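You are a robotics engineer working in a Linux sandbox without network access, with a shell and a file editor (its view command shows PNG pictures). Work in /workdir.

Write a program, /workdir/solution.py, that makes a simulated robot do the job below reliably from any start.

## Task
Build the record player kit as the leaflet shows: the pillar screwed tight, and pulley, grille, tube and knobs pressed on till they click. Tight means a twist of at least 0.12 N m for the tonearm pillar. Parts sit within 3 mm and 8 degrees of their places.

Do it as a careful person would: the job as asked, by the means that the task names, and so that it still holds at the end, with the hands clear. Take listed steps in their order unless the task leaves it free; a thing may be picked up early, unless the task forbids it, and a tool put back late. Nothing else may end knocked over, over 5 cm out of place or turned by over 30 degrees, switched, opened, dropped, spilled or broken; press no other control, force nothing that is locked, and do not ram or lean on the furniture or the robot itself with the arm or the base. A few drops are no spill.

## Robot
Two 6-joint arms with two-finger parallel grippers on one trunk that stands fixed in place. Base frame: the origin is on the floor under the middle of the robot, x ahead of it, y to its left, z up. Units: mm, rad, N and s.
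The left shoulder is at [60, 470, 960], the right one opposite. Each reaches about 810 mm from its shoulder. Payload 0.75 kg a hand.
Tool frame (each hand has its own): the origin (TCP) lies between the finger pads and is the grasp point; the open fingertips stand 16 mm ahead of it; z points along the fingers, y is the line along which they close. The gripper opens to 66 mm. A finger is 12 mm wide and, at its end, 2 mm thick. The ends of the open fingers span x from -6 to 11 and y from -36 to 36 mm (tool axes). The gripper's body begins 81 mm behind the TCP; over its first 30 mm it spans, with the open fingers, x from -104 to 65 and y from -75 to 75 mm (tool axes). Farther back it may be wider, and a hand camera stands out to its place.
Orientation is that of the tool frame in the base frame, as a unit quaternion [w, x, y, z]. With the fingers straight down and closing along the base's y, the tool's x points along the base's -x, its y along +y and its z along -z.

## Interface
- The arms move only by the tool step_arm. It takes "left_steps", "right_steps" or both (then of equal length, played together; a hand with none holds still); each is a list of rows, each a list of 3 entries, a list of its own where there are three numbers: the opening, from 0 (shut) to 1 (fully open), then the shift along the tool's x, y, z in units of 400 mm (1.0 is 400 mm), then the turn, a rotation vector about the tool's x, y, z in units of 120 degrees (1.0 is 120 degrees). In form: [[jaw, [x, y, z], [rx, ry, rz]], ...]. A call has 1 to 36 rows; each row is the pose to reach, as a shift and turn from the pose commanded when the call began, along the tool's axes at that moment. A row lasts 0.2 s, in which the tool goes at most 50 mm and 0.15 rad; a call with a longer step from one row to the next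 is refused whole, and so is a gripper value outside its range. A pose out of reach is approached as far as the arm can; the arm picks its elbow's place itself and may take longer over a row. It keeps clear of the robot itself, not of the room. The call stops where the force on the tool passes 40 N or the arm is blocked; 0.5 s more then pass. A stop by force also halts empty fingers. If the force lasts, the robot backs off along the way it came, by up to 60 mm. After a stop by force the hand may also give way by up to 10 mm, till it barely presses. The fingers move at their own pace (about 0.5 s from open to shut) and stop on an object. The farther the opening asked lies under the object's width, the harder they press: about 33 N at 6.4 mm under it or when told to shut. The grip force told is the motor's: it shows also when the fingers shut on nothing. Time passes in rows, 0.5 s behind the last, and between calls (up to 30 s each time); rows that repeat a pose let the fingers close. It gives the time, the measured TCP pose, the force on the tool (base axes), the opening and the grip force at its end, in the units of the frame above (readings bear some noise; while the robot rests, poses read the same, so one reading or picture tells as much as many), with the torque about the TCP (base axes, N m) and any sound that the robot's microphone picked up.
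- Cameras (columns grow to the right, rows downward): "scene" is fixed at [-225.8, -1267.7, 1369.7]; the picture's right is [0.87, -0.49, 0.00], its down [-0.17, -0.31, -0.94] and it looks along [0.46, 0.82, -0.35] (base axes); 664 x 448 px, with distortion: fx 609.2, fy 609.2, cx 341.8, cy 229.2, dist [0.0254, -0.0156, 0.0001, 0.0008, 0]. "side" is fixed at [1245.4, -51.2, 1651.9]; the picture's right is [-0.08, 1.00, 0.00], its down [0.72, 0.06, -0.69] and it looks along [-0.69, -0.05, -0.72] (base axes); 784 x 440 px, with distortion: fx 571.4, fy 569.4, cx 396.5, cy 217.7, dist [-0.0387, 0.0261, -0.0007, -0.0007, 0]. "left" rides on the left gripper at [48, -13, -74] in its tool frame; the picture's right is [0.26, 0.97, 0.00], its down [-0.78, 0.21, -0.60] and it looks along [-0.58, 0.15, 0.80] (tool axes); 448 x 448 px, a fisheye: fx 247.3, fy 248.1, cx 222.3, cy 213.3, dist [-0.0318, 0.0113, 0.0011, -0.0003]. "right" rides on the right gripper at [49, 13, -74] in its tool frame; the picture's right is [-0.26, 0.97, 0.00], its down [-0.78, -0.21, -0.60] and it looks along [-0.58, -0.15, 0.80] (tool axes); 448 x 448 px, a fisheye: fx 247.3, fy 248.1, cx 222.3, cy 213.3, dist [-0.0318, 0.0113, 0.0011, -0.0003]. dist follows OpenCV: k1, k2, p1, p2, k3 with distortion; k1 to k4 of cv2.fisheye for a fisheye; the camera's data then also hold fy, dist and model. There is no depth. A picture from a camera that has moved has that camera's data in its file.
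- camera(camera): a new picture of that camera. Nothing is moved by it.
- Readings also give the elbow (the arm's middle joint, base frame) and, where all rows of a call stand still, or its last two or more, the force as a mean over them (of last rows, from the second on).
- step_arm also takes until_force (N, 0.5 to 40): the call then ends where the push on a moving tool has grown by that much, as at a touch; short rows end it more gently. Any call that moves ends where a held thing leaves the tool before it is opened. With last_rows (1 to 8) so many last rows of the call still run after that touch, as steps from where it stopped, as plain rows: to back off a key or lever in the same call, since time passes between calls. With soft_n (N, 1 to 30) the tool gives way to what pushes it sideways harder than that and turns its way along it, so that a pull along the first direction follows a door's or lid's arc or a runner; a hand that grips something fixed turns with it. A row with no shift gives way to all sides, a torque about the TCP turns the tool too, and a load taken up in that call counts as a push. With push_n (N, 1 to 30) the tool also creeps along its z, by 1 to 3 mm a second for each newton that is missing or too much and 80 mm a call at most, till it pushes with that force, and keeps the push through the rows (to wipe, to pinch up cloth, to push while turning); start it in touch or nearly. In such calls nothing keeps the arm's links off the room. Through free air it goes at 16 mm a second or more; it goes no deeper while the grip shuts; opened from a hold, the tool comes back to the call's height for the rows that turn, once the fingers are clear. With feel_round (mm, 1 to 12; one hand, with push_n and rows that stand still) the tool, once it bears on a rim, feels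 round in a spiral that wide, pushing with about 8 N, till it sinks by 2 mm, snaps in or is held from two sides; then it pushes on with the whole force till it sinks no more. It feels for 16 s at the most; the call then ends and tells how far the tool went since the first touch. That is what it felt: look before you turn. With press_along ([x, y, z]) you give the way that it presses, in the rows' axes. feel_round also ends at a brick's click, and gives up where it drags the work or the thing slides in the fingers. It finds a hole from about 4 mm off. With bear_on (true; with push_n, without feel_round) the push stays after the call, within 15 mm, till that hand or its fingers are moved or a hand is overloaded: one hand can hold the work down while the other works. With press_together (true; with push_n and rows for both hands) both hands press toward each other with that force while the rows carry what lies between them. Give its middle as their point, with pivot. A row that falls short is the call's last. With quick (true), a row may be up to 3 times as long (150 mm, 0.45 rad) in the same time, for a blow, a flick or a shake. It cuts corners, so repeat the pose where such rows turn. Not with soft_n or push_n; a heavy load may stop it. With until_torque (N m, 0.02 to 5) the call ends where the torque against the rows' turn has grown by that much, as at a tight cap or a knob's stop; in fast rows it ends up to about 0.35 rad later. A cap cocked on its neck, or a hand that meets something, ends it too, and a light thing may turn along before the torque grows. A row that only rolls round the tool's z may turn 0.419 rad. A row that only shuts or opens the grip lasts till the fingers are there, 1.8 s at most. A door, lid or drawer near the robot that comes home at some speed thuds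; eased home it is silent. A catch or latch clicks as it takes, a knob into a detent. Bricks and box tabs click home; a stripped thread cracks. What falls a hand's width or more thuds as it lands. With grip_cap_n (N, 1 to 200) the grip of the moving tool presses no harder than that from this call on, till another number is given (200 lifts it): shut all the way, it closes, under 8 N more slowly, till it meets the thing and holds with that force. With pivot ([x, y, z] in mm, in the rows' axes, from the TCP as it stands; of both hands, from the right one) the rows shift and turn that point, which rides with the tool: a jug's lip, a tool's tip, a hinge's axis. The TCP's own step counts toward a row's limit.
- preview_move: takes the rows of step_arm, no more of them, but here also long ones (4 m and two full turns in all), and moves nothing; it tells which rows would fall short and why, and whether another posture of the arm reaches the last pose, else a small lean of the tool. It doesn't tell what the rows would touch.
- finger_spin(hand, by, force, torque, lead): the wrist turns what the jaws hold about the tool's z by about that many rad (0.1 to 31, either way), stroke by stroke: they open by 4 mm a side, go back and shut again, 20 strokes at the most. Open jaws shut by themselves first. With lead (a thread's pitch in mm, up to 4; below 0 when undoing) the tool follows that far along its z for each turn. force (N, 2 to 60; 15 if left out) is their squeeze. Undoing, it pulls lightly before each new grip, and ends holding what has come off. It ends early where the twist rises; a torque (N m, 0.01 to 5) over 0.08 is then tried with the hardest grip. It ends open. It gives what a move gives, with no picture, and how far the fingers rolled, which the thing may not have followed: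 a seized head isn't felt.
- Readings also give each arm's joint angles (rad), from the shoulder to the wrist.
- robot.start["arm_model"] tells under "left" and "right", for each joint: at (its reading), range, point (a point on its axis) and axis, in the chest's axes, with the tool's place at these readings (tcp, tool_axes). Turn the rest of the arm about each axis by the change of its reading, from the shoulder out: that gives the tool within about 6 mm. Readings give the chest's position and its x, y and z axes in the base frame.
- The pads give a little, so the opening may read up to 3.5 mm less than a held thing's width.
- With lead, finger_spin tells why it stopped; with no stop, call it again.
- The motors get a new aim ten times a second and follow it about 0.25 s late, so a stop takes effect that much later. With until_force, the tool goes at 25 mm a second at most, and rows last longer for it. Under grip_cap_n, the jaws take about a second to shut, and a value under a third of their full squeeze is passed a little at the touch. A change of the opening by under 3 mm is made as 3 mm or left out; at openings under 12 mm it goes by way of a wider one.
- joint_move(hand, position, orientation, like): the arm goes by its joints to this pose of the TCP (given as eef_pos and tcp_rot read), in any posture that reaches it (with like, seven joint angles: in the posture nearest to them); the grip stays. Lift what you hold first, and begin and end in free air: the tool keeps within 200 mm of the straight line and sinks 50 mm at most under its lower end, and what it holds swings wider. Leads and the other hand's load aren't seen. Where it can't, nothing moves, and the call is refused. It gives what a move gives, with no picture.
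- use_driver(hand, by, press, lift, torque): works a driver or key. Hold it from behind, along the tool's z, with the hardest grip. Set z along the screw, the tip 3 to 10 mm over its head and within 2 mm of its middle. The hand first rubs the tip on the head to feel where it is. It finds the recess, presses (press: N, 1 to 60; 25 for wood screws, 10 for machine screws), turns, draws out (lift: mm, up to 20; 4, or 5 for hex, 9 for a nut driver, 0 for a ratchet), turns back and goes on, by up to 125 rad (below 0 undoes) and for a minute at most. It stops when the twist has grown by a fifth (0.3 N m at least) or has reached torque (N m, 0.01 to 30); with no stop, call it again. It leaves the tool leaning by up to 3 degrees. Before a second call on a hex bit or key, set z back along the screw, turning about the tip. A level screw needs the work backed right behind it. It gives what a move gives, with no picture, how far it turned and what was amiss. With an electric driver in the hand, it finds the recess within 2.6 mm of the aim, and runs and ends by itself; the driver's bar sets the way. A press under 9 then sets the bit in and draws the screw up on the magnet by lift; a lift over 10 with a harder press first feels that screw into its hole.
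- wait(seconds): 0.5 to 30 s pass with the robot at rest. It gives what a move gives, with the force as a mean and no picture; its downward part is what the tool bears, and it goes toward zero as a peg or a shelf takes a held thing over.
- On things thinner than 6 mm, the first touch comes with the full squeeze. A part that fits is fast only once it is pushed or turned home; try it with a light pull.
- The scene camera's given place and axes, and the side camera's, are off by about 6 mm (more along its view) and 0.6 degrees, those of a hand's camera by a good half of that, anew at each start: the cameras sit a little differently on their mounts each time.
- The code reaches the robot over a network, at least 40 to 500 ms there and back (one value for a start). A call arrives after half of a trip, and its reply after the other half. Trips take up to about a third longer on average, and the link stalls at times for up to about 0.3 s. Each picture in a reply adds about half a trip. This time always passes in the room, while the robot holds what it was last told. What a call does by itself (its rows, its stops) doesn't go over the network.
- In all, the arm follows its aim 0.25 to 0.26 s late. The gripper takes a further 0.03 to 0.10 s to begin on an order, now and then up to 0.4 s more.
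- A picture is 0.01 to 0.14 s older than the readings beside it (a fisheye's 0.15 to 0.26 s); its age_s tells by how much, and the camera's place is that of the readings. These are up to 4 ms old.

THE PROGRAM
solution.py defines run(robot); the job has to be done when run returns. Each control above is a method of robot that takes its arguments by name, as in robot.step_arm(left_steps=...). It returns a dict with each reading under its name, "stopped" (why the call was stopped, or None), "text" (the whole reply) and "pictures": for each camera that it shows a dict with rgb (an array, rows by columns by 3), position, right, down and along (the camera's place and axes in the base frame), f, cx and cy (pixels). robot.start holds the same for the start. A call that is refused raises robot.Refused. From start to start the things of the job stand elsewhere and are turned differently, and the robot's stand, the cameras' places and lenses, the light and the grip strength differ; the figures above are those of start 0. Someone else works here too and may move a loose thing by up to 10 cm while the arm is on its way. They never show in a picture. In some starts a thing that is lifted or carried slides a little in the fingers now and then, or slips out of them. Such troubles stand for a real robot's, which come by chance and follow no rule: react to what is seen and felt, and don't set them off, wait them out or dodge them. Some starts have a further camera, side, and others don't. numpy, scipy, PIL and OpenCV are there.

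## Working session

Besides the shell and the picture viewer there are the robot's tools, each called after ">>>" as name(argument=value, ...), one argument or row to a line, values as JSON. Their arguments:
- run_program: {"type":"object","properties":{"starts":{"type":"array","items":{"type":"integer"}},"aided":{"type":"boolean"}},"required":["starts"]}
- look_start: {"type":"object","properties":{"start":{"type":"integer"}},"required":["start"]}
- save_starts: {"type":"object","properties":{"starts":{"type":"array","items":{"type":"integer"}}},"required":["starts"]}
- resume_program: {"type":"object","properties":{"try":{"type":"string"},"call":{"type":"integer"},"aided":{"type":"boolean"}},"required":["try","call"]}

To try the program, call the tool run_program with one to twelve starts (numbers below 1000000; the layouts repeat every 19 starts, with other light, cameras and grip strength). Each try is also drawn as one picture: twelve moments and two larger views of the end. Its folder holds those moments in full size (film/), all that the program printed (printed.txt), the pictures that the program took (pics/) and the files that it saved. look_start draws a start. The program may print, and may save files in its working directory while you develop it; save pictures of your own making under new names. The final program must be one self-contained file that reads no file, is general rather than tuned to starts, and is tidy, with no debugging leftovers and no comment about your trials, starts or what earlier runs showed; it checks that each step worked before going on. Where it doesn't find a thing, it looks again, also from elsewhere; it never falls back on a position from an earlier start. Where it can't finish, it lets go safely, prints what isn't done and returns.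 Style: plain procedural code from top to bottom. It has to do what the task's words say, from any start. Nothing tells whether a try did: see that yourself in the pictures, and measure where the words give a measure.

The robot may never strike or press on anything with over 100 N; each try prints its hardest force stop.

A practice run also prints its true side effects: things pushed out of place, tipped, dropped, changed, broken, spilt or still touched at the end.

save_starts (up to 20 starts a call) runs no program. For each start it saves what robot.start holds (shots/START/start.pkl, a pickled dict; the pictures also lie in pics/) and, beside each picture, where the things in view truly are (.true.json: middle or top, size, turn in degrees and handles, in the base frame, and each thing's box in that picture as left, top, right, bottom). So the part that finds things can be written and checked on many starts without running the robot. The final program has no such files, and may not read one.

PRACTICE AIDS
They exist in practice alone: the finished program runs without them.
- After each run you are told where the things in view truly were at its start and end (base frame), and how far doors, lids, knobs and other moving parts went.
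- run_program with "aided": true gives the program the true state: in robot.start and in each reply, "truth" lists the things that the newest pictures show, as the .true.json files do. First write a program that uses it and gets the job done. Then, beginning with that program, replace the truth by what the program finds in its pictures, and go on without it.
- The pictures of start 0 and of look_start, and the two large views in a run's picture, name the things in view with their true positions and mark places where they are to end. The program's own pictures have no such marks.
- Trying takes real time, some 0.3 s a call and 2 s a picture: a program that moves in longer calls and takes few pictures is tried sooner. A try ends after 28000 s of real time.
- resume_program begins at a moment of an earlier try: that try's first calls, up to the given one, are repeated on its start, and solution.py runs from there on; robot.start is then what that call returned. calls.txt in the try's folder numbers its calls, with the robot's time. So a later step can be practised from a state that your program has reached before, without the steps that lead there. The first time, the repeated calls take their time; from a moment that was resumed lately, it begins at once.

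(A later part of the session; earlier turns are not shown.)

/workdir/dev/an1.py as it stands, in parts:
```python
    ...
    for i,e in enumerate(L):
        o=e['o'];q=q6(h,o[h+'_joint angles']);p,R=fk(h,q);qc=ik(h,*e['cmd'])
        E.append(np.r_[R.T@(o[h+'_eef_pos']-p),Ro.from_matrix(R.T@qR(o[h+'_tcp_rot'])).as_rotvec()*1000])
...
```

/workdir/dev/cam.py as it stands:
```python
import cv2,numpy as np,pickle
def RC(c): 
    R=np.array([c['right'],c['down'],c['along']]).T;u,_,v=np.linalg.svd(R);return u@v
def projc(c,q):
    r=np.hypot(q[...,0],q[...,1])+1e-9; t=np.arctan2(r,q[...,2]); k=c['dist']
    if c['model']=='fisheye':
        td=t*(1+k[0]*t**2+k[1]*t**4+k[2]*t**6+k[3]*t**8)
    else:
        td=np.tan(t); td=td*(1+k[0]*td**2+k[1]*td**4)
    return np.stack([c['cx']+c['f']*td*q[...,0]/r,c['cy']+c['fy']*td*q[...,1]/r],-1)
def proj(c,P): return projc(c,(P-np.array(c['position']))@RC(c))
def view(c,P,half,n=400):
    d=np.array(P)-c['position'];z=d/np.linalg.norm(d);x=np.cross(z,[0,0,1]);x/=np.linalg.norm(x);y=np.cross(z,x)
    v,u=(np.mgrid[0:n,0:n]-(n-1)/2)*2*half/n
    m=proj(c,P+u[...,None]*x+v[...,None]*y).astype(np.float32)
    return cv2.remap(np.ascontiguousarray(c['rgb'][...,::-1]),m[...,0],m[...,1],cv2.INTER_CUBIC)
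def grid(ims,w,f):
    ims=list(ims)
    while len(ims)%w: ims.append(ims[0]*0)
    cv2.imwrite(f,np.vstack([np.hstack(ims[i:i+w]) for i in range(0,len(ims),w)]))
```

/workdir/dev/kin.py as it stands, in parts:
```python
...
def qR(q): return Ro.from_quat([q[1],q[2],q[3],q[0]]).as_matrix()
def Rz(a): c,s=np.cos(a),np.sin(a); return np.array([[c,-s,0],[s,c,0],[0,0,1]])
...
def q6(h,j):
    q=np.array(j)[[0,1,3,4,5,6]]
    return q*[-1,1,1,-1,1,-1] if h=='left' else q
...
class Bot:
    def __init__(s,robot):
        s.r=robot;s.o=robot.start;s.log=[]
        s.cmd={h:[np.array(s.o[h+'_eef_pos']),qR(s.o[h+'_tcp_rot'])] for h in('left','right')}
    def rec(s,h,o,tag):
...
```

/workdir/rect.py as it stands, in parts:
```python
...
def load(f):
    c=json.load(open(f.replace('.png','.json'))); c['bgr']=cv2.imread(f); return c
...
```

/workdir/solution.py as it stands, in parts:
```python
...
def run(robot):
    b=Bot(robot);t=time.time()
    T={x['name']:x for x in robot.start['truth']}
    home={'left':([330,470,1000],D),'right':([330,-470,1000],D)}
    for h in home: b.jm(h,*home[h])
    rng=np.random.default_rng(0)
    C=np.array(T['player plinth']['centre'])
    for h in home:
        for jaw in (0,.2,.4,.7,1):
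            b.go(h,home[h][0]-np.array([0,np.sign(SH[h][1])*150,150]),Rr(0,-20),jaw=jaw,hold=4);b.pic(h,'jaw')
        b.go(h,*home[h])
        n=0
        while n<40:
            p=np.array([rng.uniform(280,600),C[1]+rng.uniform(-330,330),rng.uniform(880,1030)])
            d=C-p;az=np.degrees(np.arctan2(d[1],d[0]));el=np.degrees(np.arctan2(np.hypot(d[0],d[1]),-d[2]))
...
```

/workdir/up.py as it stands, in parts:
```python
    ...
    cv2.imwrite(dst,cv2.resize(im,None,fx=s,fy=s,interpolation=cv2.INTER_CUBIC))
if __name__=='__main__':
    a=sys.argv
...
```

View /workdir/v/a.png

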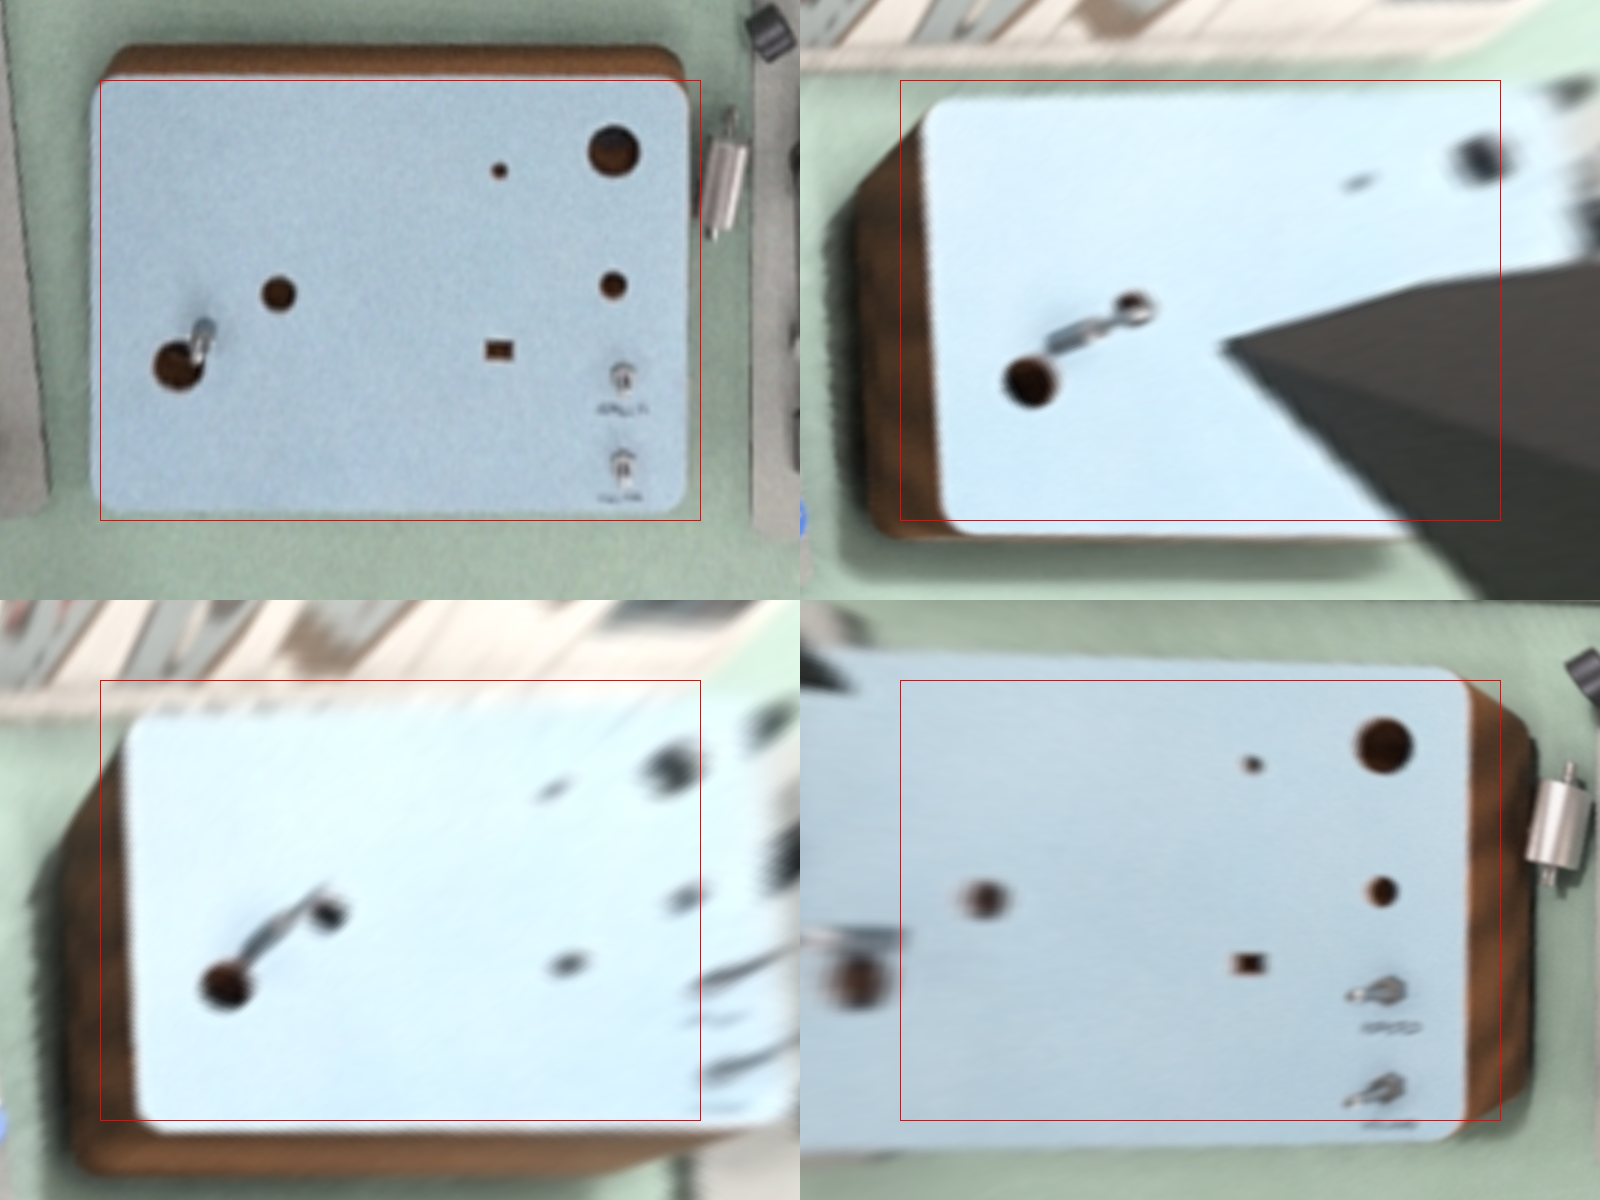

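```bash
cd /workdir/dev; cat > pl.py <<'E'
from cam import *
from kin import *
from scipy.ndimage import map_coordinates
G0=np.array([-106,-37,13, -55.5,0,9, 55,61.5,4, 112,71.5,13, 112,4,7, 55,-29,7,5, 16.])
def model(G):
    P=[];N=[];I=[]
    for k in range(5):
        x,y,r=G[3*k:3*k+3];a=np.linspace(0,2*np.pi,[24,20,10,24,16][k],endpoint=False);n=np.c_[np.cos(a),np.sin(a)]
        P.append([x,y]+r*n);N.append(-n);I+=[k]*len(a)
    x,y,a,b,r=G[15:20]
    for s in(-1,1):
        for t in(-.4,.4):
            P.append([[x+s*a,y+t*b],[x+t*a,y+s*b]]);N.append([[-s,0],[0,-s]]);I+=[5,5]
        for t in np.linspace(-130,130,50): P.append([[t,s*110]]);N.append([[0,s]]);I.append(6)
        for t in np.linspace(-90,90,36): P.append([[s*150,t]]);N.append([[s,0]]);I.append(6)
        for u in(-1,1):
            for t in np.linspace(.2,1.37,5):
                n=np.array([s*np.cos(t),u*np.sin(t)]);P.append([[s*(150-r),u*(110-r)]+r*n]);N.append([n]);I.append(7)
    P=np.vstack(P);N=np.vstack(N);return np.c_[P,P[:,0]*0],np.c_[N,N[:,0]*0],np.array(I)
def edges(img,mask,uv,n,w):
    s=np.arange(-w-3,w+3.01,.5);m=(uv[:,None]+s[None,:,None]*n[:,None]).astype(np.float32)
    v=cv2.remap(img,m[...,0],m[...,1],cv2.INTER_CUBIC);ok=cv2.remap(mask,m[...,0],m[...,1],cv2.INTER_NEAREST)
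    g=-(v[:,3:]-v[:,:-3]);sc=(s[3:]+s[:-3])/2;okk=cv2.erode(ok,np.ones((1,9)))[:,1:-2]
    k=np.argmax((g*okk*np.exp(-.5*(sc/w)**2))[:,1:-1],1)+1;i=np.arange(len(k));a,b,c=g[i,k-1],g[i,k],g[i,k+1]
    d=sc[k]+.5*np.clip(.5*(a-c)/np.minimum(a-2*b+c,-1e-6),-1,1)
    return d,b*okk[i,k]*okk[:,len(sc)//2]
def app(T,x): R,t=T;return R@Ro.from_rotvec(x[:3]).as_matrix(),t+R@x[3:6]
def pr(c,T,P): return projc(c,(P-T[1])@T[0])
def fit(c,T,img,mask,G,ws):
    P,N,I=model(G);bias=0
    for w in ws:
        uv=pr(c,T,P);t=pr(c,T,P+np.cross([0,0,1],N)*.1)-uv;n=np.c_[t[:,1],-t[:,0]];n/=np.linalg.norm(n,axis=1)[:,None]
        n*=np.sign(((pr(c,T,P+N*.1)-uv)*n).sum(1))[:,None]
        d,g=edges(img,mask,uv,n,w);W0=np.clip((g-4)/20,0,1)
        J=np.stack([((pr(c,app(T,e*1e-4),P)-uv)*n).sum(1)/1e-4 for e in np.eye(6)],1);J=np.c_[J,np.clip(g/60,0,1)]
        x=np.zeros(7)
        for it in range(8):
            r=d-J@x;W=W0/(1+(r/(max(w*.15,.3)*(3 if it<2 else 1)))**2)**2
            H=J.T@(J*W[:,None])+np.diag([100]*3+[.003*w]*3+[1]);x=np.linalg.solve(H,J.T@(W*d))
        T=app(T,x)
    return T,dict(W=W,rms=np.sqrt((W*r*r).sum()/W.sum()),obs=uv+d[:,None]*n,n=n,H=H,bias=x[6],frac=W.sum()/W0.sum(),g=g,holes=sum(W[I==k].mean()>.4 for k in range(6)))
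def coarse(c,T,img,mask,G,rng):
    P,N,I=model(G);best=(-1e9,)
    sm=cv2.GaussianBlur(img,(0,0),1.5);gx=cv2.Sobel(sm,-1,1,0)*mask;gy=cv2.Sobel(sm,-1,0,1)*mask;m=np.hypot(gx,gy)+25;gx/=m;gy/=m
    uv=pr(c,T,P);t=pr(c,T,P+np.cross([0,0,1],N)*.1)-uv;n=np.c_[t[:,1],-t[:,0]];n/=np.linalg.norm(n,axis=1)[:,None];n*=np.sign(((pr(c,T,P+N*.1)-uv)*n).sum(1))[:,None]
    g=np.arange(-rng,rng+1e-6,.016);X=np.array(np.meshgrid(g,g,g[::2])).reshape(3,-1).T
    u=projc(c,((P-T[1])@T[0])@Ro.from_rotvec(X).as_matrix()).astype(np.float32)
    s=-(cv2.remap(gx,u[...,0],u[...,1],1)*n[:,0]+cv2.remap(gy,u[...,0],u[...,1],1)*n[:,1])
    return app(T,np.r_[X[np.argmax((np.maximum(s,0)**2).sum(1))],0,0,0])
def process(run,G=G0,z=776):
    L=pickle.load(open(f'/workdir/runs/{run}/log.pkl','rb'));out=[]
    pl=[t for e in L if 'pic' in e for t in e['truth'] if t['name']=='player plinth'][0]
    Rp=Rz(np.radians(pl['yaw']));tp=np.r_[pl['centre'][:2],z]
    for h in('left','right'):
        E=[e for e in L if 'pic' in e and e['tag']=='cal' and e['h']==h]
        mask=(np.percentile([e['pic']['rgb'].max(2) for e in E],60,axis=0)>110).astype(np.uint8);mask=cv2.erode(mask,np.ones((7,7)))
        for e in E:
            c=e['pic'];T0=(Rp.T@RC(c),Rp.T@(c['position']-tp));img=(c['rgb'].astype(np.float32)@np.float32([0,0,1]))
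            T=coarse(c,T0,img,mask,G,.128)
            T,f=fit(c,T,img,mask,G,[10,8,5,3,2,1.5,1.5])
            f.update(T=T,T0=T0,h=h,o=e['o'],cmd=e['cmd'],c={k:v for k,v in c.items() if k!='rgb'},Rp=Rp,tp=tp);out.append(f)
    return out
if __name__=='__main__':
    np.set_printoptions(precision=1,suppress=True,linewidth=200)
    A={}
    for s in(0,12,14,4):
        A[s]=process(f'004_start{s}')
        for f in A[s][:8]+A[s][40:48]:
            T,T0=f['T'],f['T0'];h=f['h'];Rt=f['Rp'].T@qR(f['o'][h+'_tcp_rot']);pt=f['Rp'].T@(f['o'][h+'_eef_pos']-f['tp']);dR=T[0]@T0[0].T
            print(s,h,'%.2f %.2f %d %.2f %d'%(f['rms'],f['frac'],f['W'].sum(),f['bias'],f['holes']),np.degrees(Rt.T@Ro.from_matrix(dR).as_rotvec()),Rt.T@(dR@(pt-T0[1])+T[1]-pt),q6(h,f['o'][h+'_joint angles']))
    pickle.dump(A,open('cal.pkl','wb'))
E
time python3 pl.py
```

```text
0 left 0.16 0.54 136 0.38 3 [-2.8  0.4 -0.9] [ 2.2  2.3 -0.1] [-0.7  0.6  1.   0.1  1.5  0.6]
0 left 0.15 0.55 151 0.39 4 [-1.3  1.9 -0.4] [9.8 2.4 2.2] [-0.1  0.6  1.3 -0.9  1.3  1.4]
0 left 0.15 0.58 159 0.38 3 [-2.3 -0.9 -0.8] [2.  2.1 0.4] [-0.9  0.6  0.9  0.   1.5 -0.2]
0 left 0.15 0.56 149 0.36 3 [-1.7 -1.8  0.4] [ 3.  -1.3 -0.4] [-1.  -0.1  2.1  0.5  0.8 -0.4]
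0 left 0.14 0.58 167 0.30 0 [-2.  -0.3  0.3] [6.  1.9 1. ] [-0.7 -0.5  2.2 -0.1  0.8  0.4]
0 left 0.16 0.55 151 0.41 4 [-2.5  0.4 -0.4] [6.1 3.4 3.3] [-0.5  0.4  1.3 -0.4  1.3  0.5]
0 left 0.15 0.57 131 0.39 2 [-1.9  0.9 -0. ] [7.  3.6 1. ] [-0.3  0.5  1.4 -0.5  1.1  0.9]
0 left 0.14 0.59 172 0.39 5 [-1.5 -0.4  0.6] [ 7.4  2.9 -0.8] [-0.4 -0.   1.9 -0.4  0.6  0.2]
0 right 0.14 0.58 115 0.05 1 [ 0.9 -1.7 -0.4] [-0.6  4.3 -4.7] [ 1.1  0.1  1.9 -0.7  0.9  0.7]
0 right 0.13 0.62 178 0.24 4 [ 0.4  0.1 -1.1] [-4.   2.6 -4.8] [ 0.5  0.1  2.   0.3  0.4 -1.6]
0 right 0.14 0.55 128 0.33 5 [-0.   0.2 -1.2] [ 5.  -0.7 -2.5] [ 0.7  0.2  2.1  1.2  0.4 -0.9]
0 right 0.14 0.56 144 0.34 3 [ 0.3  1.1 -0.6] [ 3.9  0.5 -2.5] [ 0.4  0.5  1.5  0.8  1.1 -1.3]
0 right 0.14 0.55 160 0.25 2 [ 1.3 -0.6 -0.7] [-4.7  2.4 -8.5] [ 1.1  0.4  1.7 -0.7  0.8  0.1]
0 right 0.15 0.56 125 0.19 5 [ 1.4 -0.8 -0. ] [ -5.9   2.9 -10.7] [ 1.3  1.   0.8 -0.9  1.2  0.1]
0 right 0.14 0.58 152 0.25 4 [-0.7 -1.  -0.8] [ 4.8  2.2 -8.5] [ 1.2  0.4  1.8 -1.   0.7  2. ]
0 right 0.14 0.57 162 0.26 2 [ 1.   0.4 -0.6] [-4.8 -1.3 -8.2] [ 1.   0.3  1.4 -0.4  1.  -0.8]
12 left 0.14 0.59 130 0.37 2 [-2.6  0.1  1.8] [ 8.   1.3 -3.1] [-0.2  0.1  2.1 -1.   0.6  1.8]
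12 left 0.15 0.56 155 0.36 5 [-2.5 -0.6  2. ] [ 5.2  2.7 -1.7] [-0.2  0.6  1.3 -0.9  1.2  1.3]
12 left 0.14 0.61 171 0.46 5 [-1.5 -1.7  1.8] [ 0.9 -0.2  3.2] [-0.6  0.5  1.1 -0.4  1.3  0.4]
12 left 0.13 0.62 149 0.46 2 [-1.9 -1.4  1.8] [2.9 2.3 0.6] [-0.4  0.5  1.4 -0.4  1.1  0.8]
12 left 0.15 0.58 165 0.36 4 [-0.7 -2.   2. ] [ 2.7 -0.4 -1.7] [-0.6  0.   1.9 -0.2  0.6 -0. ]
12 left 0.15 0.52 140 0.33 2 [-2.8 -0.3  1.8] [ 7.7  1.4 -2.7] [-0.1 -0.4  2.5 -1.1  0.7  1.5]
12 left 0.14 0.58 167 0.22 4 [-2.1 -1.6  1.9] [ 6.   8.4 -0.6] [-0.   0.2  2.1 -1.1  0.9  0.9]
12 left 0.15 0.57 134 0.42 4 [-0.2 -2.   1.9] [ 4.6 -2.7  3.3] [-0.9  0.1  1.7 -0.1  0.9 -0.5]
12 right 0.15 0.55 162 0.48 3 [ 1.   1.2 -1.3] [-1.4 -1.4  2.2] [ 0.6  0.2  1.6  0.1  0.9 -1.4]
12 right 0.15 0.54 136 0.35 1 [ 1.8 -0.8 -1. ] [-3.2  0.6  0.6] [ 0.9  0.6  1.2 -0.2  0.9 -0.1]
12 right 0.14 0.59 173 0.37 2 [-1.8 -1.7 -0.6] [ 4.7 -1.9 -2.5] [ 1.3  0.3  1.4 -0.6  1.2  2. ]
12 right 0.16 0.47 112 0.18 1 [ 0.7 -2.7 -0.1] [ 2.2 -1.7  1.4] [ 0.8  0.9  0.6 -0.2  1.4  1. ]
12 right 0.16 0.49 129 0.53 2 [1.3 1.8 0.8] [ 2.3 -6.1  6. ] [ 0.4  1.1  0.3  0.5  1.8 -1.1]
12 right 0.16 0.52 146 0.43 2 [-0.4  2.2 -0.3] [ 5.5 -1.   5.8] [ 0.3  0.6  1.2  0.8  1.3 -1.8]
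12 right 0.16 0.51 138 0.35 3 [1.6 1.9 0.1] [ 7.6 -4.1  6.2] [ 0.1  0.8  0.9  0.8  1.5 -1.2]
12 right 0.13 0.60 128 0.18 2 [ 0.3  1.6 -1.2] [ 6.8 -0.6  7.9] [ 0.2  0.3  1.9  0.9  0.9 -1.6]
14 left 0.14 0.61 147 0.23 3 [1.5 1.9 5. ] [ 0.4 -8.8 10.2] [-0.3  0.1  2.  -0.9  0.5  1.6]
14 left 0.14 0.58 165 0.27 4 [0.  4.1 3.3] [ 6.5 -2.  13.5] [-0.3  0.7  1.2 -0.9  1.2  1.2]
14 left 0.15 0.57 152 0.22 3 [-3.3  2.3  2.7] [ 2.4  4.4 12.7] [-0.6  0.6  0.9 -0.4  1.4  0.3]
14 left 0.12 0.66 152 0.28 4 [-2.2  3.2  3.6] [ 3.   1.1 11.1] [-0.4  0.6  1.2 -0.4  1.1  0.7]
14 left 0.14 0.59 171 0.16 3 [-2.2  1.   4.9] [2.2 1.4 9. ] [-0.7  0.1  1.7 -0.1  0.6 -0.2]
14 left 0.15 0.54 122 0.05 2 [2.2 1.9 4.2] [-3.8 -3.9 12. ] [-0.7  0.7  1.2 -0.3  0.9  2. ]
14 left 0.14 0.61 173 0.19 5 [-1.1  3.5  4.2] [10.2  2.2 13.1] [-0.2  0.2  2.  -1.2  0.8  0.9]
14 left 0.14 0.58 138 0.30 6 [-3.2 -0.6  4.2] [-1.3  6.  10.2] [-0.9  0.2  1.6 -0.   1.  -0.6]
14 right 0.13 0.61 169 0.16 5 [-0.7  2.3 -2.3] [4.2 2.5 8.7] [ 0.   0.2  2.2  1.   0.8 -1.9]
14 right 0.14 0.56 160 0.19 2 [ 0.5  1.9 -2.1] [-6.6 -3.   3.1] [ 0.5  0.2  1.7  0.2  0.8 -1.6]
14 right 0.14 0.57 141 -0.10 2 [ 2.  -1.1 -1.9] [-9.4  2.5  1.4] [ 0.9  0.4  1.4 -0.2  0.8 -0.2]
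14 right 0.12 0.68 198 0.13 5 [-2.8 -1.9 -1. ] [ 3.6  1.8 -4.1] [ 1.2  0.2  1.6 -0.6  1.1  2. ]
14 right 0.12 0.63 181 0.12 5 [-1.4 -3.8  0.4] [ -2.7   5.4 -12.7] [ 1.4  1.   0.8 -0.9  1.4  1.3]
14 right 0.17 0.49 111 -0.13 3 [ 0.7 -3.6 -0.8] [1.3 1.  1.2] [ 0.8  0.7  1.  -0.2  1.2  0.9]
14 right 0.15 0.52 134 0.20 3 [1.3 3.2 0.5] [ 0.1 -4.8 10.2] [ 0.3  0.9  0.7  0.5  1.7 -1.3]
14 right 0.16 0.50 137 0.23 2 [-1.1  3.3 -0.6] [ 2.9  1.  10.1] [ 0.2  0.6  1.3  0.8  1.3 -1.9]
4 left 0.15 0.53 130 0.36 1 [ 4.   0.  -6.9] [10.8 -7.2  8.4] [-1.2  0.2  1.7  0.6  1.2  0.4]
4 left 0.14 0.60 134 0.23 5 [ 2.5 -3.1 -5.5] [ 7.2 -3.6  6.2] [-0.7  0.8  0.6  0.1  1.6  1.2]
4 left 0.12 0.66 183 0.28 4 [ 1.8 -3.3 -5.4] [ -0.7   1.6 -11.6] [-0.2  0.8  0.9 -0.9  1.5  1.3]
4 left 0.16 0.50 100 0.14 3 [ 3.3  2.2 -5.9] [6.9 8.3 7.7] [-0.9  0.8  0.7  0.2  1.6 -0.6]
4 left 0.13 0.64 146 0.39 2 [ 2.8  1.8 -7.8] [12.1  2.8  5.3] [-1.1  0.1  1.8  0.4  0.9 -0.2]
4 left 0.13 0.63 154 0.22 5 [ 3.1 -0.2 -7.7] [6.8 1.  1.3] [-0.8 -0.2  2.  -0.2  0.9  0.4]
4 left 0.14 0.57 134 0.35 1 [ 3.3  2.7 -6. ] [5.6 5.4 2.1] [-1.   0.5  1.2  0.1  1.4 -0.5]
4 left 0.14 0.57 154 0.27 2 [ 3.5 -1.7 -4.7] [ 6.6  0.8 -4. ] [-0.6  0.8  0.5 -0.4  1.8  0.8]
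4 right 0.15 0.48 107 0.03 1 [ 0.1 -1.9  0.3] [-9.7  4.6 -5.6] [ 1.   0.6  1.2 -0.4  1.2  0.1]
4 right 0.14 0.59 140 0.39 2 [2.4 1.1 0.2] [-4.4 -3.8 -2.8] [ 0.5  0.3  1.5  0.3  1.  -1.9]
4 right 0.15 0.46 94 0.02 1 [ 2.  -2.1  0.6] [-7.3 -0.5 -1. ] [ 0.8  0.7  0.9  0.1  1.3 -0.6]
4 right 0.14 0.59 162 0.38 3 [-1.9 -0.   0.3] [ 8.8  5.2 -6.9] [ 1.2  0.3  1.4 -0.4  1.2  1.8]
4 right 0.15 0.50 79 0.21 1 [ 0.9 -2.5  0.4] [-4.2  1.3 -2.3] [ 0.7  0.8  0.8  0.1  1.3 -0.1]
4 right 0.15 0.53 148 0.23 5 [2.2 1.1 0.4] [ 1.7 -3.5  1.9] [ 0.2  0.8  1.   0.7  1.6 -2. ]
4 right 0.15 0.55 155 0.20 5 [ 2.6 -0.4  0.3] [ 1.8 -5.1  2. ] [ 0.1  1.   0.6  0.8  1.8 -1.2]
4 right 0.17 0.44 90 -0.00 1 [-1.7 -1.4  0.5] [2.1 2.7 0.3] [0.8 0.9 0.6 0.1 1.5 1.2]
real	0m33.819s
user	0m30.552s
sys	0m5.389s
```

```bash
cd /workdir/dev; cat > pl2.py <<'E'
from pl import *
np.set_printoptions(precision=2,suppress=True,linewidth=200)
A=pickle.load(open('cal.pkl','rb'));G=G0.copy()
def refG(A,G):
    S=np.zeros((20,20));b=np.zeros(20);P=model(G)[0];dP=[model(G+e*1e-3)[0] for e in np.eye(20)]
    for s in A:
        for f in A[s]:
            if f['frac']<.45: continue
            c,T,n,W=f['c'],f['T'],f['n'],f['W']**.5;uv=pr(c,T,P);d=((f['obs']-uv)*n).sum(1)
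            J=np.stack([((pr(c,app(T,e*1e-4),P)-uv)*n).sum(1)/1e-4 for e in np.eye(6)],1);J=np.c_[J,np.clip(f['g']/60,0,1)]
            K=np.stack([((pr(c,T,p)-uv)*n).sum(1)/1e-3 for p in dP],1)
            Hi=np.linalg.inv(J.T@(J*W[:,None])+1e-6*np.eye(7));B=K.T@(J*W[:,None])
            S+=K.T@(K*W[:,None])-B@Hi@B.T;b+=K.T@(W*d)-B@Hi@(J.T@(W*d))
    return G+np.linalg.solve(S,b)
for it in range(3):
    G=refG(A,G);print(G)
    if it<2: A={s:process(f'004_start{s}',G) for s in A}
pickle.dump(A,open('cal.pkl','wb'))
print(np.mean([f['frac'] for s in A for f in A[s]]))
E
time python3 pl2.py
```

```text
[-105.79  -36.59   13.01  -55.34   -0.03    8.95   55.28   62.14    4.13  112.58   72.24   13.11  112.6     4.7     7.05   55.32  -28.5     7.12    5.1    16.05]
[-105.75  -36.45   13.04  -55.3    -0.04    8.96   55.4    62.41    4.18  112.79   72.53   13.21  112.8     4.95    7.11   55.43  -28.33    7.17    5.12   16.04]
[-105.73  -36.39   13.05  -55.29   -0.05    8.96   55.44   62.52    4.2   112.87   72.65   13.26  112.87    5.03    7.13   55.47  -28.27    7.19    5.13   16.04]
0.6336559935661403
real	1m0.317s
user	0m54.765s
sys	0m9.445s
```

```bash
cd /workdir/dev; sed -i 's/^G0=.*/G0=np.array([-105,-36,13, -55,0,9, 55,62,4.1, 112,72,13, 112,5,7, 55,-28,7,5, 15.])/; s/s\*110/s*109/; s/s\*150/s*149/; s/150-r/149-r/; s/110-r/109-r/' pl.py; python3 pl.py > /dev/null
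cat > pl3.py <<'E'
from pl import *
from scipy.optimize import least_squares
np.set_printoptions(precision=2,suppress=True,linewidth=220)
A=pickle.load(open('cal.pkl','rb'))
def rv(x): return Ro.from_rotvec(x).as_matrix()
def grav(h,q):
    A=Rz(q[0]);e=A@Ry(q[1])@[60,0,300];B=A@Ry(q[1]+q[2]);w=e+B[:,2]*L2
    C=B@Rz(q[3]);R=C@Ry(q[4])@Rz(q[5]);g=np.array([0,0,-9.81e-3])
    pts=[(e*.6,.8,1),((e+w)/2,.75,2),(w+R@[-5,0,80],.9,5)]
    ax=[[0,0,1],A[:,1],A[:,1],B[:,2],C[:,1],R[:,2]];o=[0*e,0*e,e,w,w,w]
    return np.array([sum(m*np.cross(p-o[j],g)@ax[j] for p,m,k in pts if k>=j) for j in range(6)])
def prep(s,h):
    F=[f for f in A[s] if f['h']==h];M=[];prev=None
    for f in F:
        o=f['o'];f['q']=q6(h,o[h+'_joint angles']);R=qR(o[h+'_tcp_rot']);M.append(np.r_[Ro.from_matrix(R.T@RC(f['c'])).as_rotvec(),R.T@(f['c']['position']-o[h+'_eef_pos'])])
    m=np.mean(M,0);Rm,tm=rv(m[:3]),m[3:]
    for f in F:
        R=RC(f['c'])@Rm.T;q=ik(h,f['c']['position']-R@tm,R);f['dq']=q-f['q'];f['q']=q;f['tau']=grav(h,q);f['dir']=np.sign(q-prev) if prev is not None else q*0;prev=q
        H=f['H'];H=H[:6,:6]-np.outer(H[:6,6],H[6,:6])/H[6,6];C=np.linalg.inv(H)*.35**2+np.diag([.0002**2]*3+[.05**2]*3);f['L']=np.linalg.cholesky(np.linalg.inv(C)).T;f['C']=C
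    return [f for f in F if f['frac']>.5 and f['holes']>=2],Rm,tm
TERMS=dict(off=(6,.06),cr=(3,.01),ct=(3,4),pl=(4,1.5),comp=(6,.02),gs=(6,.02),dir=(6,.02),base=(2,.02),len=(2,2),scale=(6,.02),sin=(12,.02))
def pred(f,p,Rm,tm):
    h=f['h'];g=lambda k:p.get(k,np.zeros(TERMS[k][0]));q=f['q']
    q=q+g('off')+g('comp')*f['tau']+g('gs')*np.tanh(f['tau']/.05)+g('dir')*f['dir']+g('scale')*(q-[0,.4,1.4,0,1,0])+g('sin')[:6]*np.sin(q)+g('sin')[6:]*np.cos(q)
    t,R=fk(h,q);t=t+Rz(q[0])@(Ry(q[1]+A1)[:,2]*g('len')[0]+Ry(q[1]+q[2])[:,2]*g('len')[1])
    B=rv(np.r_[g('base'),0]);t=SH[h]+B@(t-SH[h]);R=B@R
    Rc=R@Rm@rv(g('cr'));tc=t+R@(tm+g('ct'));Rp=f['Rp']@Rz(g('pl')[3]*.002)
    return Rp.T@Rc,Rp.T@(tc-f['tp']-g('pl')[:3])
def err(f,T): return np.r_[Ro.from_matrix(f['T'][0].T@T[0]).as_rotvec(),f['T'][0].T@(T[1]-f['T'][1])]
def solve(F,Rm,tm,terms):
    sig=np.concatenate([[TERMS[k][1]]*TERMS[k][0] for k in terms]);ix=np.cumsum([0]+[TERMS[k][0] for k in terms])
    un=lambda x:{k:(x*sig)[ix[i]:ix[i+1]] for i,k in enumerate(terms)}
    r=least_squares(lambda x:np.concatenate([f['L']@err(f,pred(f,un(x),Rm,tm)) for f in F]+[x]),sig*0,loss='soft_l1',f_scale=3,max_nfev=15)
    p=un(r.x);E=np.array([err(f,pred(f,p,Rm,tm)) for f in F]);E[:,3:]+=np.cross(E[:,:3],[0,0,90]);return p,E,np.sqrt(np.mean(r.fun**2))
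if __name__=='__main__':
  for s,h in[(0,'left'),(14,'right'),(12,'left')]:
    F,Rm,tm=prep(s,h);print(s,h,len(F),tm,np.std([f['dq'] for f in F],0)*1000)
    for ex in([],['comp'],['gs'],['dir'],['comp','gs'],['comp','gs','dir'],['comp','gs','base','len'],['comp','gs','scale'],['comp','gs','sin']):
        p,E,chi=solve(F,Rm,tm,['off','cr','ct','pl']+ex)
        print(ex,'%.2f'%chi,np.median(abs(E),0)*1.48*[1e3,1e3,1e3,1,1,1])
        if len(ex)>1: print('     ',' '.join(f"{k}{np.round(v*(1 if TERMS[k][1]>1 else 1000),1)}" for k,v in p.items()))
E
export OMP_NUM_THREADS=1; time python3 pl3.py
```

```text
0 left 38 [ 47.95 -13.42 -74.12] [0.79 1.01 0.92 1.7  0.85 1.62]
[] 2.11 [2.64 2.07 1.25 0.53 0.78 0.49]
['comp'] 2.56 [2.37 2.53 1.74 0.72 0.94 0.77]
['gs'] 3.00 [4.08 2.68 3.38 0.84 1.12 0.8 ]
['dir'] 3.95 [3.17 2.67 2.12 0.88 1.58 0.98]
['comp', 'gs'] 1.99 [1.88 2.11 1.31 0.57 0.82 0.53]
      off[-11.8  -3.1   3.8  35.  -10.4 -23.6] cr[-6.4  6.   1.9] ct[ 3.2  3.7 -2. ] pl[ 0.6  0.9  4.6 -1.3] comp[-0.   0.2 -0.1 -1.2  0.6  0.1] gs[ 0.  -0.3  0.4  0.3  0.3 -1.2]
['comp', 'gs', 'dir'] 2.78 [2.77 2.45 1.74 0.76 1.24 0.64]
      off[-12.4   0.    1.1  34.9 -11.8 -24.2] cr[-8.   5.7  1.5] ct[ 3.6  4.  -0.8] pl[ 0.6  0.7  1.6 -1.1] comp[ 0.   0.1  0.8  4.3  3.5 -0.1] gs[-0.   0.   0.1 -0.4  0.3 -2.5] dir[-0.1  0.4 -0.3 -0.1  0.  -0.1]
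['comp', 'gs', 'base', 'len'] 2.20 [2.81 2.19 1.33 0.66 0.8  0.64]
      off[-13.   -1.5   2.4  34.8 -11.9 -25.3] cr[-8.7  4.6  0.6] ct[ 3.9  4.1 -0.5] pl[ 0.8  0.4  1.2 -1. ] comp[-0.   0.2  0.9  4.1  2.9 -0.1] gs[-0.  -0.2  0.3  0.2  0.2 -2.8] base[ 1.5 -1.2] len[-0.   0.8]
['comp', 'gs', 'scale'] 2.15 [3.17 2.39 1.11 0.57 1.07 0.52]
      off[-11.8  -3.3   0.8  34.7 -11.5 -24.1] cr[-7.3  5.7  1.7] ct[ 3.4  3.8 -0.8] pl[ 1.   0.4  1.8 -1.2] comp[-0.   0.8  0.5  1.6  1.6 -0.1] gs[-0.  -0.4  0.1  0.1  0.3 -2.5] scale[ 0.3 -2.4  1.5 -0.5  0.1  0.7]
['comp', 'gs', 'sin'] 1.91 [2.01 1.72 1.25 0.6  0.87 0.54]
      off[-10.2  -4.   -0.8  35.1  -9.4 -23.5] cr[-6.5  6.1  2. ] ct[ 3.2  3.7 -1.9] pl[ 0.9  0.6  4.1 -1.3] comp[ 0.   0.6  0.6 -3.3  1.   0.2] gs[ 0.  -0.4 -0.1  0.1  0.2 -0.6] sin[ 0.7 -1.2  0.9 -1.7 -0.3 -0.1 -1.8  1.1 -1.4  0.1 -1.2 -0.8]
14 right 40 [ 50.18  13.62 -72.39] [0.59 0.68 1.19 1.7  0.97 1.64]
[] 3.48 [2.69 0.96 3.48 0.81 0.72 0.57]
['comp'] 4.39 [3.23 3.77 5.74 1.21 1.18 0.58]
['gs'] 1.75 [1.87 2.11 1.67 0.6  0.56 0.32]
['dir'] 2.15 [1.8  1.67 2.51 0.48 0.63 0.38]
['comp', 'gs'] 1.75 [1.64 1.28 1.74 0.47 0.53 0.48]
      off[ 25.4   5.4  -6.6 -60.2 -14.6  23. ] cr[-3.6  2.3  4.5] ct[-2.6 -5.8  2.4] pl[2.9 0.4 3.4 2.1] comp[ 0.  -0.1 -0.1  6.4  1.6 -0.1] gs[ 0.   0.6 -0.7  0.   0.2 -2.2]
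['comp', 'gs', 'dir'] 3.89 [3.52 3.04 4.84 1.06 1.14 0.59]
      off[ 28.    7.6  -5.7 -60.5 -14.9  30.1] cr[-6.1 -0.8  1.7] ct[-1.8 -3.8  1.6] pl[0.2 0.  0.3 0.1] comp[-0.   0.2  0.2  5.4 -0.2 -0.1] gs[ 0.   0.8 -0.6  1.3  0.3 -2. ] dir[ 0.1  0.  -0.   0.3 -0.   0.5]
['comp', 'gs', 'base', 'len'] 3.49 [4.43 1.82 3.62 0.9  1.04 0.54]
      off[ 26.6   3.4  -6.8 -60.7 -13.6  27.1] cr[-6.  -2.3  0.4] ct[-2.  -3.4  1.3] pl[ 0.1 -0.   0.2  0.1] comp[-0.  -0.   0.1  3.1  0.1 -0. ] gs[ 0.   0.4 -0.8  0.5  0.1 -0.6] base[-1.1  8.5] len[-0.3  0. ]
['comp', 'gs', 'scale'] 2.64 [2.46 1.13 2.68 0.67 0.8  0.59]
      off[ 25.3   7.7   1.  -60.2 -16.2  27.5] cr[-5.6  1.1  3.5] ct[-1.9 -4.9  2.8] pl[0.9 0.1 0.8 0.7] comp[-0.  -0.5 -0.7 10.  -2.3 -0.3] gs[ 0.   0.9  0.1 -0.5  0.4 -6.3] scale[ 2.7  1.5 -2.1  1.3 -2.   2.5]
['comp', 'gs', 'sin'] 4.30 [4.2  2.2  3.13 1.1  0.79 0.54]
      off[ 27.3   4.3  -7.7 -64.1 -13.   30.1] cr[-6.9  0.1  2.8] ct[-2.  -4.8  2.3] pl[0.4 0.  0.4 0.3] comp[ 0.   0.2  1.1  6.3  0.1 -0.1] gs[ 0.   0.5 -0.9 -0.7 -0.2 -1.5] sin[ 3.3 -0.   2.4 -1.7 -2.   3.7 -1.3  1.1  1.3  3.6 -0.9  1.2]
12 left 38 [ 47.92 -13.45 -74.1 ] [0.63 0.89 1.17 1.75 1.26 1.93]
[] 5.90 [10.63  6.36  7.72  2.66  2.34  1.13]
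['comp'] 4.39 [9.61 5.06 5.77 2.19 2.28 1.17]
['gs'] 2.44 [2.25 1.8  1.73 0.53 0.79 0.65]
['dir'] 2.67 [3.13 2.56 2.31 0.73 1.07 0.85]
['comp', 'gs'] 2.29 [2.6  2.09 2.43 0.62 0.94 0.6 ]
      off[ -2.   -0.7   3.9  -2.5 -32.9  35.4] cr[-7.2  6.6  5.6] ct[ 1.1  1.2 -0.2] pl[ 3.7 -1.4  2.6 -1.9] comp[-0.   0.5 -0.  -0.8  0.5  0.2] gs[ 0.  -0.1  0.4  0.5 -0.1 -0.7]
['comp', 'gs', 'dir'] 2.78 [3.17 3.31 3.16 1.19 1.03 0.82]
      off[ -2.6  -5.1   8.   -2.8 -34.7  34.2] cr[-9.3  6.3  5.4] ct[2.  0.8 0.1] pl[ 1.8 -0.5  1.  -1.1] comp[-0.   0.8  0.3  4.   3.  -0. ] gs[ 0.  -0.6  0.9  0.3 -0.1 -1.2] dir[ 0.1 -0.2  0.   0.   0.4 -0.3]
['comp', 'gs', 'base', 'len'] 1.56 [2.05 1.41 1.25 0.35 0.49 0.62]
      off[ -2.7   3.6   2.   -2.7 -32.8  33. ] cr[-7.   5.1  4.2] ct[ 1.1  1.7 -0.1] pl[ 5.  -1.7  3.4 -1.6] comp[-0.   0.4  0.4  2.1 -0.9  4.6] gs[ 0.   0.4  0.2 -0.3  0.  -0.7] base[ 0.9 -8. ] len[-0.1  0.9]
['comp', 'gs', 'scale'] 2.63 [3.28 2.96 3.03 1.18 0.86 0.9 ]
      off[  0.1  -6.9  10.6  -2.4 -32.8  33.6] cr[-9.7  6.5  5.5] ct[2.  0.8 0.2] pl[ 1.5 -0.   1.1 -1.3] comp[-0.   0.9 -0.2  4.5  2.9 -0.2] gs[ 0.  -0.8  1.2  0.3 -0.2 -3.8] scale[4.1 1.2 1.6 0.6 2.7 1.2]
['comp', 'gs', 'sin'] 2.59 [2.96 3.3  3.05 1.12 0.81 0.96]
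      off[ -1.2  -8.2  10.1  -3.8 -30.3  35.9] cr[-9.8  6.5  5.5] ct[2.  0.9 0.3] pl[ 1.4 -0.   1.  -1.2] comp[ 0.   0.9  0.3  4.4  2.3 -0.2] gs[ 0.  -0.9  1.1  0.1 -0.2 -4.9] sin[ 4.5  2.  -0.2  0.1 -1.1  0.5  1.3  0.7 -1.8  1.7 -3.9 -3.6]
real	1m4.906s
user	1m4.727s
sys	0m0.108s
```

```bash
cd /workdir/dev; python3 - <<'E'
s=open('pl3.py').read()
a=s.index("    r=least_squares");b=s.index("if __name__")
s=s[:a]+'''    res=lambda x:np.array([f['L']@err(f,pred(f,un(x),Rm,tm)) for f in F]);x=sig*0
    for it in range(4):
        r=res(x);J=np.stack([(res(x+e*1e-4)-r)/1e-4 for e in np.eye(len(x))],-1);dx=x*0
        for k in range(5):
            w=1/(1+((r+J@dx)**2).mean(1)/4) if it else np.ones(len(r))
            dx=-np.linalg.solve(np.einsum('n,nij,nik->jk',w,J,J)+np.eye(len(x)),np.einsum('n,nij,ni->j',w,J,r)+x)
        x=x+dx
    p=un(x);E=np.array([err(f,pred(f,p,Rm,tm)) for f in F]);E[:,3:]+=np.cross(E[:,:3],[0,0,90]);return p,E,np.median(np.sqrt(np.mean(res(x)**2,1)))
if __name__=='__main__':
  for s,h in[(0,'left'),(0,'right'),(14,'left'),(14,'right'),(12,'left'),(4,'left'),(4,'right')]:
    F,Rm,tm=prep(s,h);print(s,h,len(F),tm)
    for ex in([],['base'],['base','comp'],['base','gs'],['base','dir'],['base','comp','gs','dir'],['comp','gs','base','len','sin']):
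        p,E,chi=solve(F,Rm,tm,['off','cr','ct','pl']+ex)
        print(ex,'%.2f'%chi,np.median(abs(E),0)*1.48*[1e3,1e3,1e3,1,1,1] if len(ex) in(0,4) else '',end='')
        if len(ex)==4: print('\\n     ',' '.join(f"{k}{np.round(v*(1 if TERMS[k][1]>1 else 1000),1)}" for k,v in p.items()),tm+p['ct'])
    print()
'''
open('pl3.py','w').write(s)
E
export OMP_NUM_THREADS=1; time python3 pl3.py
```

```text
0 left 38 [ 47.95 -13.42 -74.12]
[] 1.65 [2.41 1.93 1.16 0.49 0.81 0.51]['base'] 1.55 ['base', 'comp'] 1.54 ['base', 'gs'] 1.55 ['base', 'dir'] 1.55 ['base', 'comp', 'gs', 'dir'] 1.50 [2.03 1.79 1.37 0.5  0.59 0.49]
      off[-12.3  -5.2   4.2  34.8  -9.3 -24.5] cr[-7.1  5.4  1.3] ct[ 3.4  3.9 -2.5] pl[ 0.3  1.   5.  -1.2] base[3.1 1.3] comp[ 0.   0.2 -0.3 -2.9 -0.6  2.4] gs[ 0.  -0.6  0.5  0.2  0.  -0.6] dir[-0.  -0.  -0.2 -0.1 -0.1 -0.3] [ 51.38  -9.55 -76.58]
['comp', 'gs', 'base', 'len', 'sin'] 1.48 
0 right 40 [ 50.21  13.62 -72.4 ]
[] 1.41 [2.37 0.84 1.4  0.32 0.63 0.36]['base'] 1.30 ['base', 'comp'] 1.22 ['base', 'gs'] 1.27 ['base', 'dir'] 1.35 ['base', 'comp', 'gs', 'dir'] 1.23 [1.99 1.13 0.91 0.24 0.53 0.35]
      off[ 11.1  -2.5  -2.5 -26.    0.5  11.5] cr[-4.7 -0.4  0.9] ct[-0.9 -2.4 -8.1] pl[ 0.5 -0.4  4.8  0.9] base[-5.4  4.5] comp[ 0.   0.1 -1.  -2.9 -2.3  1.9] gs[ 0.  -0.3 -0.3  0.   0.  -1.3] dir[-0.1 -0.1 -0.2 -0.1 -0.   0.1] [ 49.28  11.19 -80.51]
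['comp', 'gs', 'base', 'len', 'sin'] 1.06 
14 left 40 [ 48.   -13.43 -74.09]
[] 1.87 [2.15 1.61 1.75 0.38 0.63 0.59]['base'] 1.49 ['base', 'comp'] 1.43 ['base', 'gs'] 1.50 ['base', 'dir'] 1.45 ['base', 'comp', 'gs', 'dir'] 1.46 [1.87 1.29 0.89 0.33 0.54 0.42]
      off[-17.8 -11.    5.4  63.2  20.2  17.4] cr[-3.8  3.2  2.6] ct[-2.7  1.7  3.1] pl[-4.4  4.3  4.9  0.1] base[8.2 6.3] comp[ 0.   0.1 -0.2 -2.2 -0.8 -1.4] gs[ 0.  -1.2  0.6  0.3 -0.1 -0.4] dir[-0.  -0.  -0.  -0.1 -0.1 -0.1] [ 45.33 -11.7  -70.94]
['comp', 'gs', 'base', 'len', 'sin'] 1.34 
14 right 40 [ 50.18  13.62 -72.39]
[] 1.94 [2.11 2.18 2.66 0.73 0.57 0.39]['base'] 1.33 ['base', 'comp'] 1.18 ['base', 'gs'] 1.24 ['base', 'dir'] 1.28 ['base', 'comp', 'gs', 'dir'] 1.17 [1.33 0.8  0.71 0.33 0.39 0.3 ]
      off[ 24.9  -5.9  -4.  -60.4 -12.3  21.7] cr[-3.7  1.7  3.9] ct[-2.6 -5.6  0.8] pl[ 2.1 -0.4  5.3  2.2] base[-4.9  8.1] comp[ 0.   0.2 -0.6 -0.5 -0.9  2.4] gs[ 0.  -0.7 -0.4 -0.2 -0.1 -1.6] dir[0.  0.1 0.  0.1 0.1 0.2] [ 47.61   8.03 -71.61]
['comp', 'gs', 'base', 'len', 'sin'] 1.08 
12 left 38 [ 47.92 -13.45 -74.1 ]
[] 2.20 [2.14 1.82 1.71 0.56 0.76 0.64]['base'] 1.53 ['base', 'comp'] 1.54 ['base', 'gs'] 1.46 ['base', 'dir'] 1.50 ['base', 'comp', 'gs', 'dir'] 1.39 [2.21 1.43 0.9  0.43 0.53 0.57]
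      off[ -3.5   5.    3.2  -2.7 -32.4  32.9] cr[-7.4  5.   4.1] ct[ 1.3  1.6 -0.6] pl[ 4.2 -1.8  3.7 -2. ] base[ 2.  -6.7] comp[ 0.   0.2 -0.5  0.4 -1.   3.4] gs[ 0.   0.6  0.4 -0.2 -0.1 -0.9] dir[ 0.  -0.2 -0.1 -0.  -0.1 -0.1] [ 49.23 -11.82 -74.66]
['comp', 'gs', 'base', 'len', 'sin'] 1.39 
4 left 40 [ 47.94 -13.47 -74.07]
[] 2.08 [2.7  1.76 0.78 0.32 0.57 0.6 ]['base'] 1.77 ['base', 'comp'] 1.51 ['base', 'gs'] 1.75 ['base', 'dir'] 1.55 ['base', 'comp', 'gs', 'dir'] 1.45 [1.71 1.58 0.78 0.45 0.32 0.46]
      off[ 21.7  -3.4   4.2 -59.4  21.  -82.7] cr[ 2.9 -3.4 -5.5] ct[0.2 0.4 0.9] pl[-2.  -2.3  4.5  3.8] base[-2.3  4. ] comp[ 0.   0.1 -1.4 -0.5 -0.2  4.8] gs[ 0.  -0.4  0.5 -0.1  0.   0.4] dir[ 0.1  0.2  0.2 -0.2 -0.   0.1] [ 48.09 -13.11 -73.19]
['comp', 'gs', 'base', 'len', 'sin'] 1.21 
4 right 39 [ 50.21  13.63 -72.46]
[] 1.51 [1.81 1.45 1.67 0.44 0.64 0.42]['base'] 1.53 ['base', 'comp'] 1.40 ['base', 'gs'] 1.45 ['base', 'dir'] 1.47 ['base', 'comp', 'gs', 'dir'] 1.38 [1.74 1.26 0.93 0.34 0.4  0.4 ]
      off[  5.3  -2.7  -2.1  -7.2 -39.8   2.2] cr[-2.5 -2.5 -0.8] ct[-2.4 -3.2 -2.9] pl[6.3 0.9 4.2 5.2] base[-2.  4.] comp[ 0.   0.1 -0.6  0.1  1.9  1.3] gs[ 0.  -0.3 -0.2 -0.2 -0.4 -1.1] dir[-0.1  0.1  0.2  0.   0.2 -0.1] [ 47.84  10.43 -75.32]
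['comp', 'gs', 'base', 'len', 'sin'] 1.22 
real	0m46.987s
user	0m46.826s
sys	0m0.084s
```

```bash
cd /workdir/dev; cat > pl4.py <<'E'
from pl3 import *
import pl3
OUT={}
for s in(0,12,14,4):
    L=pickle.load(open(f'/workdir/runs/004_start{s}/log.pkl','rb'));OUT[s]=[]
    for h in('left','right'):
        F,Rm,tm=prep(s,h);T=['off','cr','ct','pl','base','comp','gs']
        p,E,chi=solve(F,Rm,tm,T);res=[chi]
        for f in F: f['qc']=f['q']
        for mode in range(3):
            for f in F:
                o=f['o'];f['q']=[q6(h,o[h+'_joint angles']),ik(h,o[h+'_eef_pos'],qR(o[h+'_tcp_rot'])),ik(h,o[h+'_eef_pos'],RC(f['c'])@Rm.T)][mode]
            res.append(solve(F,Rm,tm,T)[2])
        print(s,h,np.array(res),tm+p['ct'],np.std([f['c']['position']-RC(f['c'])@Rm.T@tm-f['o'][h+'_eef_pos'] for f in F],0))
        for e in L:
            if 'pic' in e and e['h']==h:
                c=e['pic'];R=RC(c)@Rm.T;q=ik(h,c['position']-R@tm,R);f=dict(h=h,q=q,tau=grav(h,q),dir=0*q,Rp=F[0]['Rp'],tp=F[0]['tp'])
                Rc,tc=pred(f,p,Rm,tm);Rc=f['Rp']@Rc;tc=f['Rp']@tc+f['tp']+[0,0,4]
                c=dict(c,position=tc,right=Rc[:,0],down=Rc[:,1],along=Rc[:,2],tag=e['tag'],h=h,truth=e['truth'],jaw=e['o'][h+'_gripper_width'],mount=(Rm@rv(p['cr']),tm+p['ct']));OUT[s].append(c)
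    pickle.dump(OUT[s],open(f'views{s}.pkl','wb'))
E
export OMP_NUM_THREADS=1; python3 pl4.py
cat > show.py <<'E'
from cam import *
import sys
V={s:pickle.load(open(f'views{s}.pkl','rb')) for s in(0,12,14,4)}
ims=[]
for n in sys.argv[1:]:
    for s in V:
        for c in V[s]:
            if c['tag'].endswith(n):
                t=[t for v in V[s] for t in v['truth'] if t['name']==c['tag']][0];t=([x for x in c['truth'] if x['name']==c['tag']]+[t])[0]
                half=max(t['size'])*.55+7;im=view(c,t['centre'],half,260);cv2.line(im,(5,255),(5+int(10*130/half),255),(0,0,255),2);ims.append(im)
grid(ims,8,'../v/a.png')
E
python3 show.py bush 'small motor' hub pillar tube speaker
```

```text
0 left [1.5  2.6  2.04 1.51] [ 51.38  -9.55 -76.58] [0.15 0.18 0.18]
0 right [1.2  2.21 1.51 1.17] [ 49.26  11.17 -80.49] [0.13 0.16 0.14]
12 left [1.52 2.3  1.92 1.68] [ 49.2  -11.77 -74.54] [0.17 0.16 0.2 ]
12 right [1.36 2.47 1.58 1.28] [ 50.82   8.94 -72.53] [0.15 0.15 0.21]
14 left [1.43 2.58 1.76 1.47] [ 45.34 -11.72 -70.91] [0.17 0.17 0.17]
14 right [1.16 2.2  1.48 1.05] [ 47.57   8.03 -71.54] [0.15 0.14 0.12]
4 left [1.49 2.64 1.68 1.3 ] [ 48.1  -13.16 -73.39] [0.16 0.16 0.2 ]
4 right [1.4  2.34 1.64 1.43] [ 47.83  10.42 -75.46] [0.14 0.14 0.15]
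```

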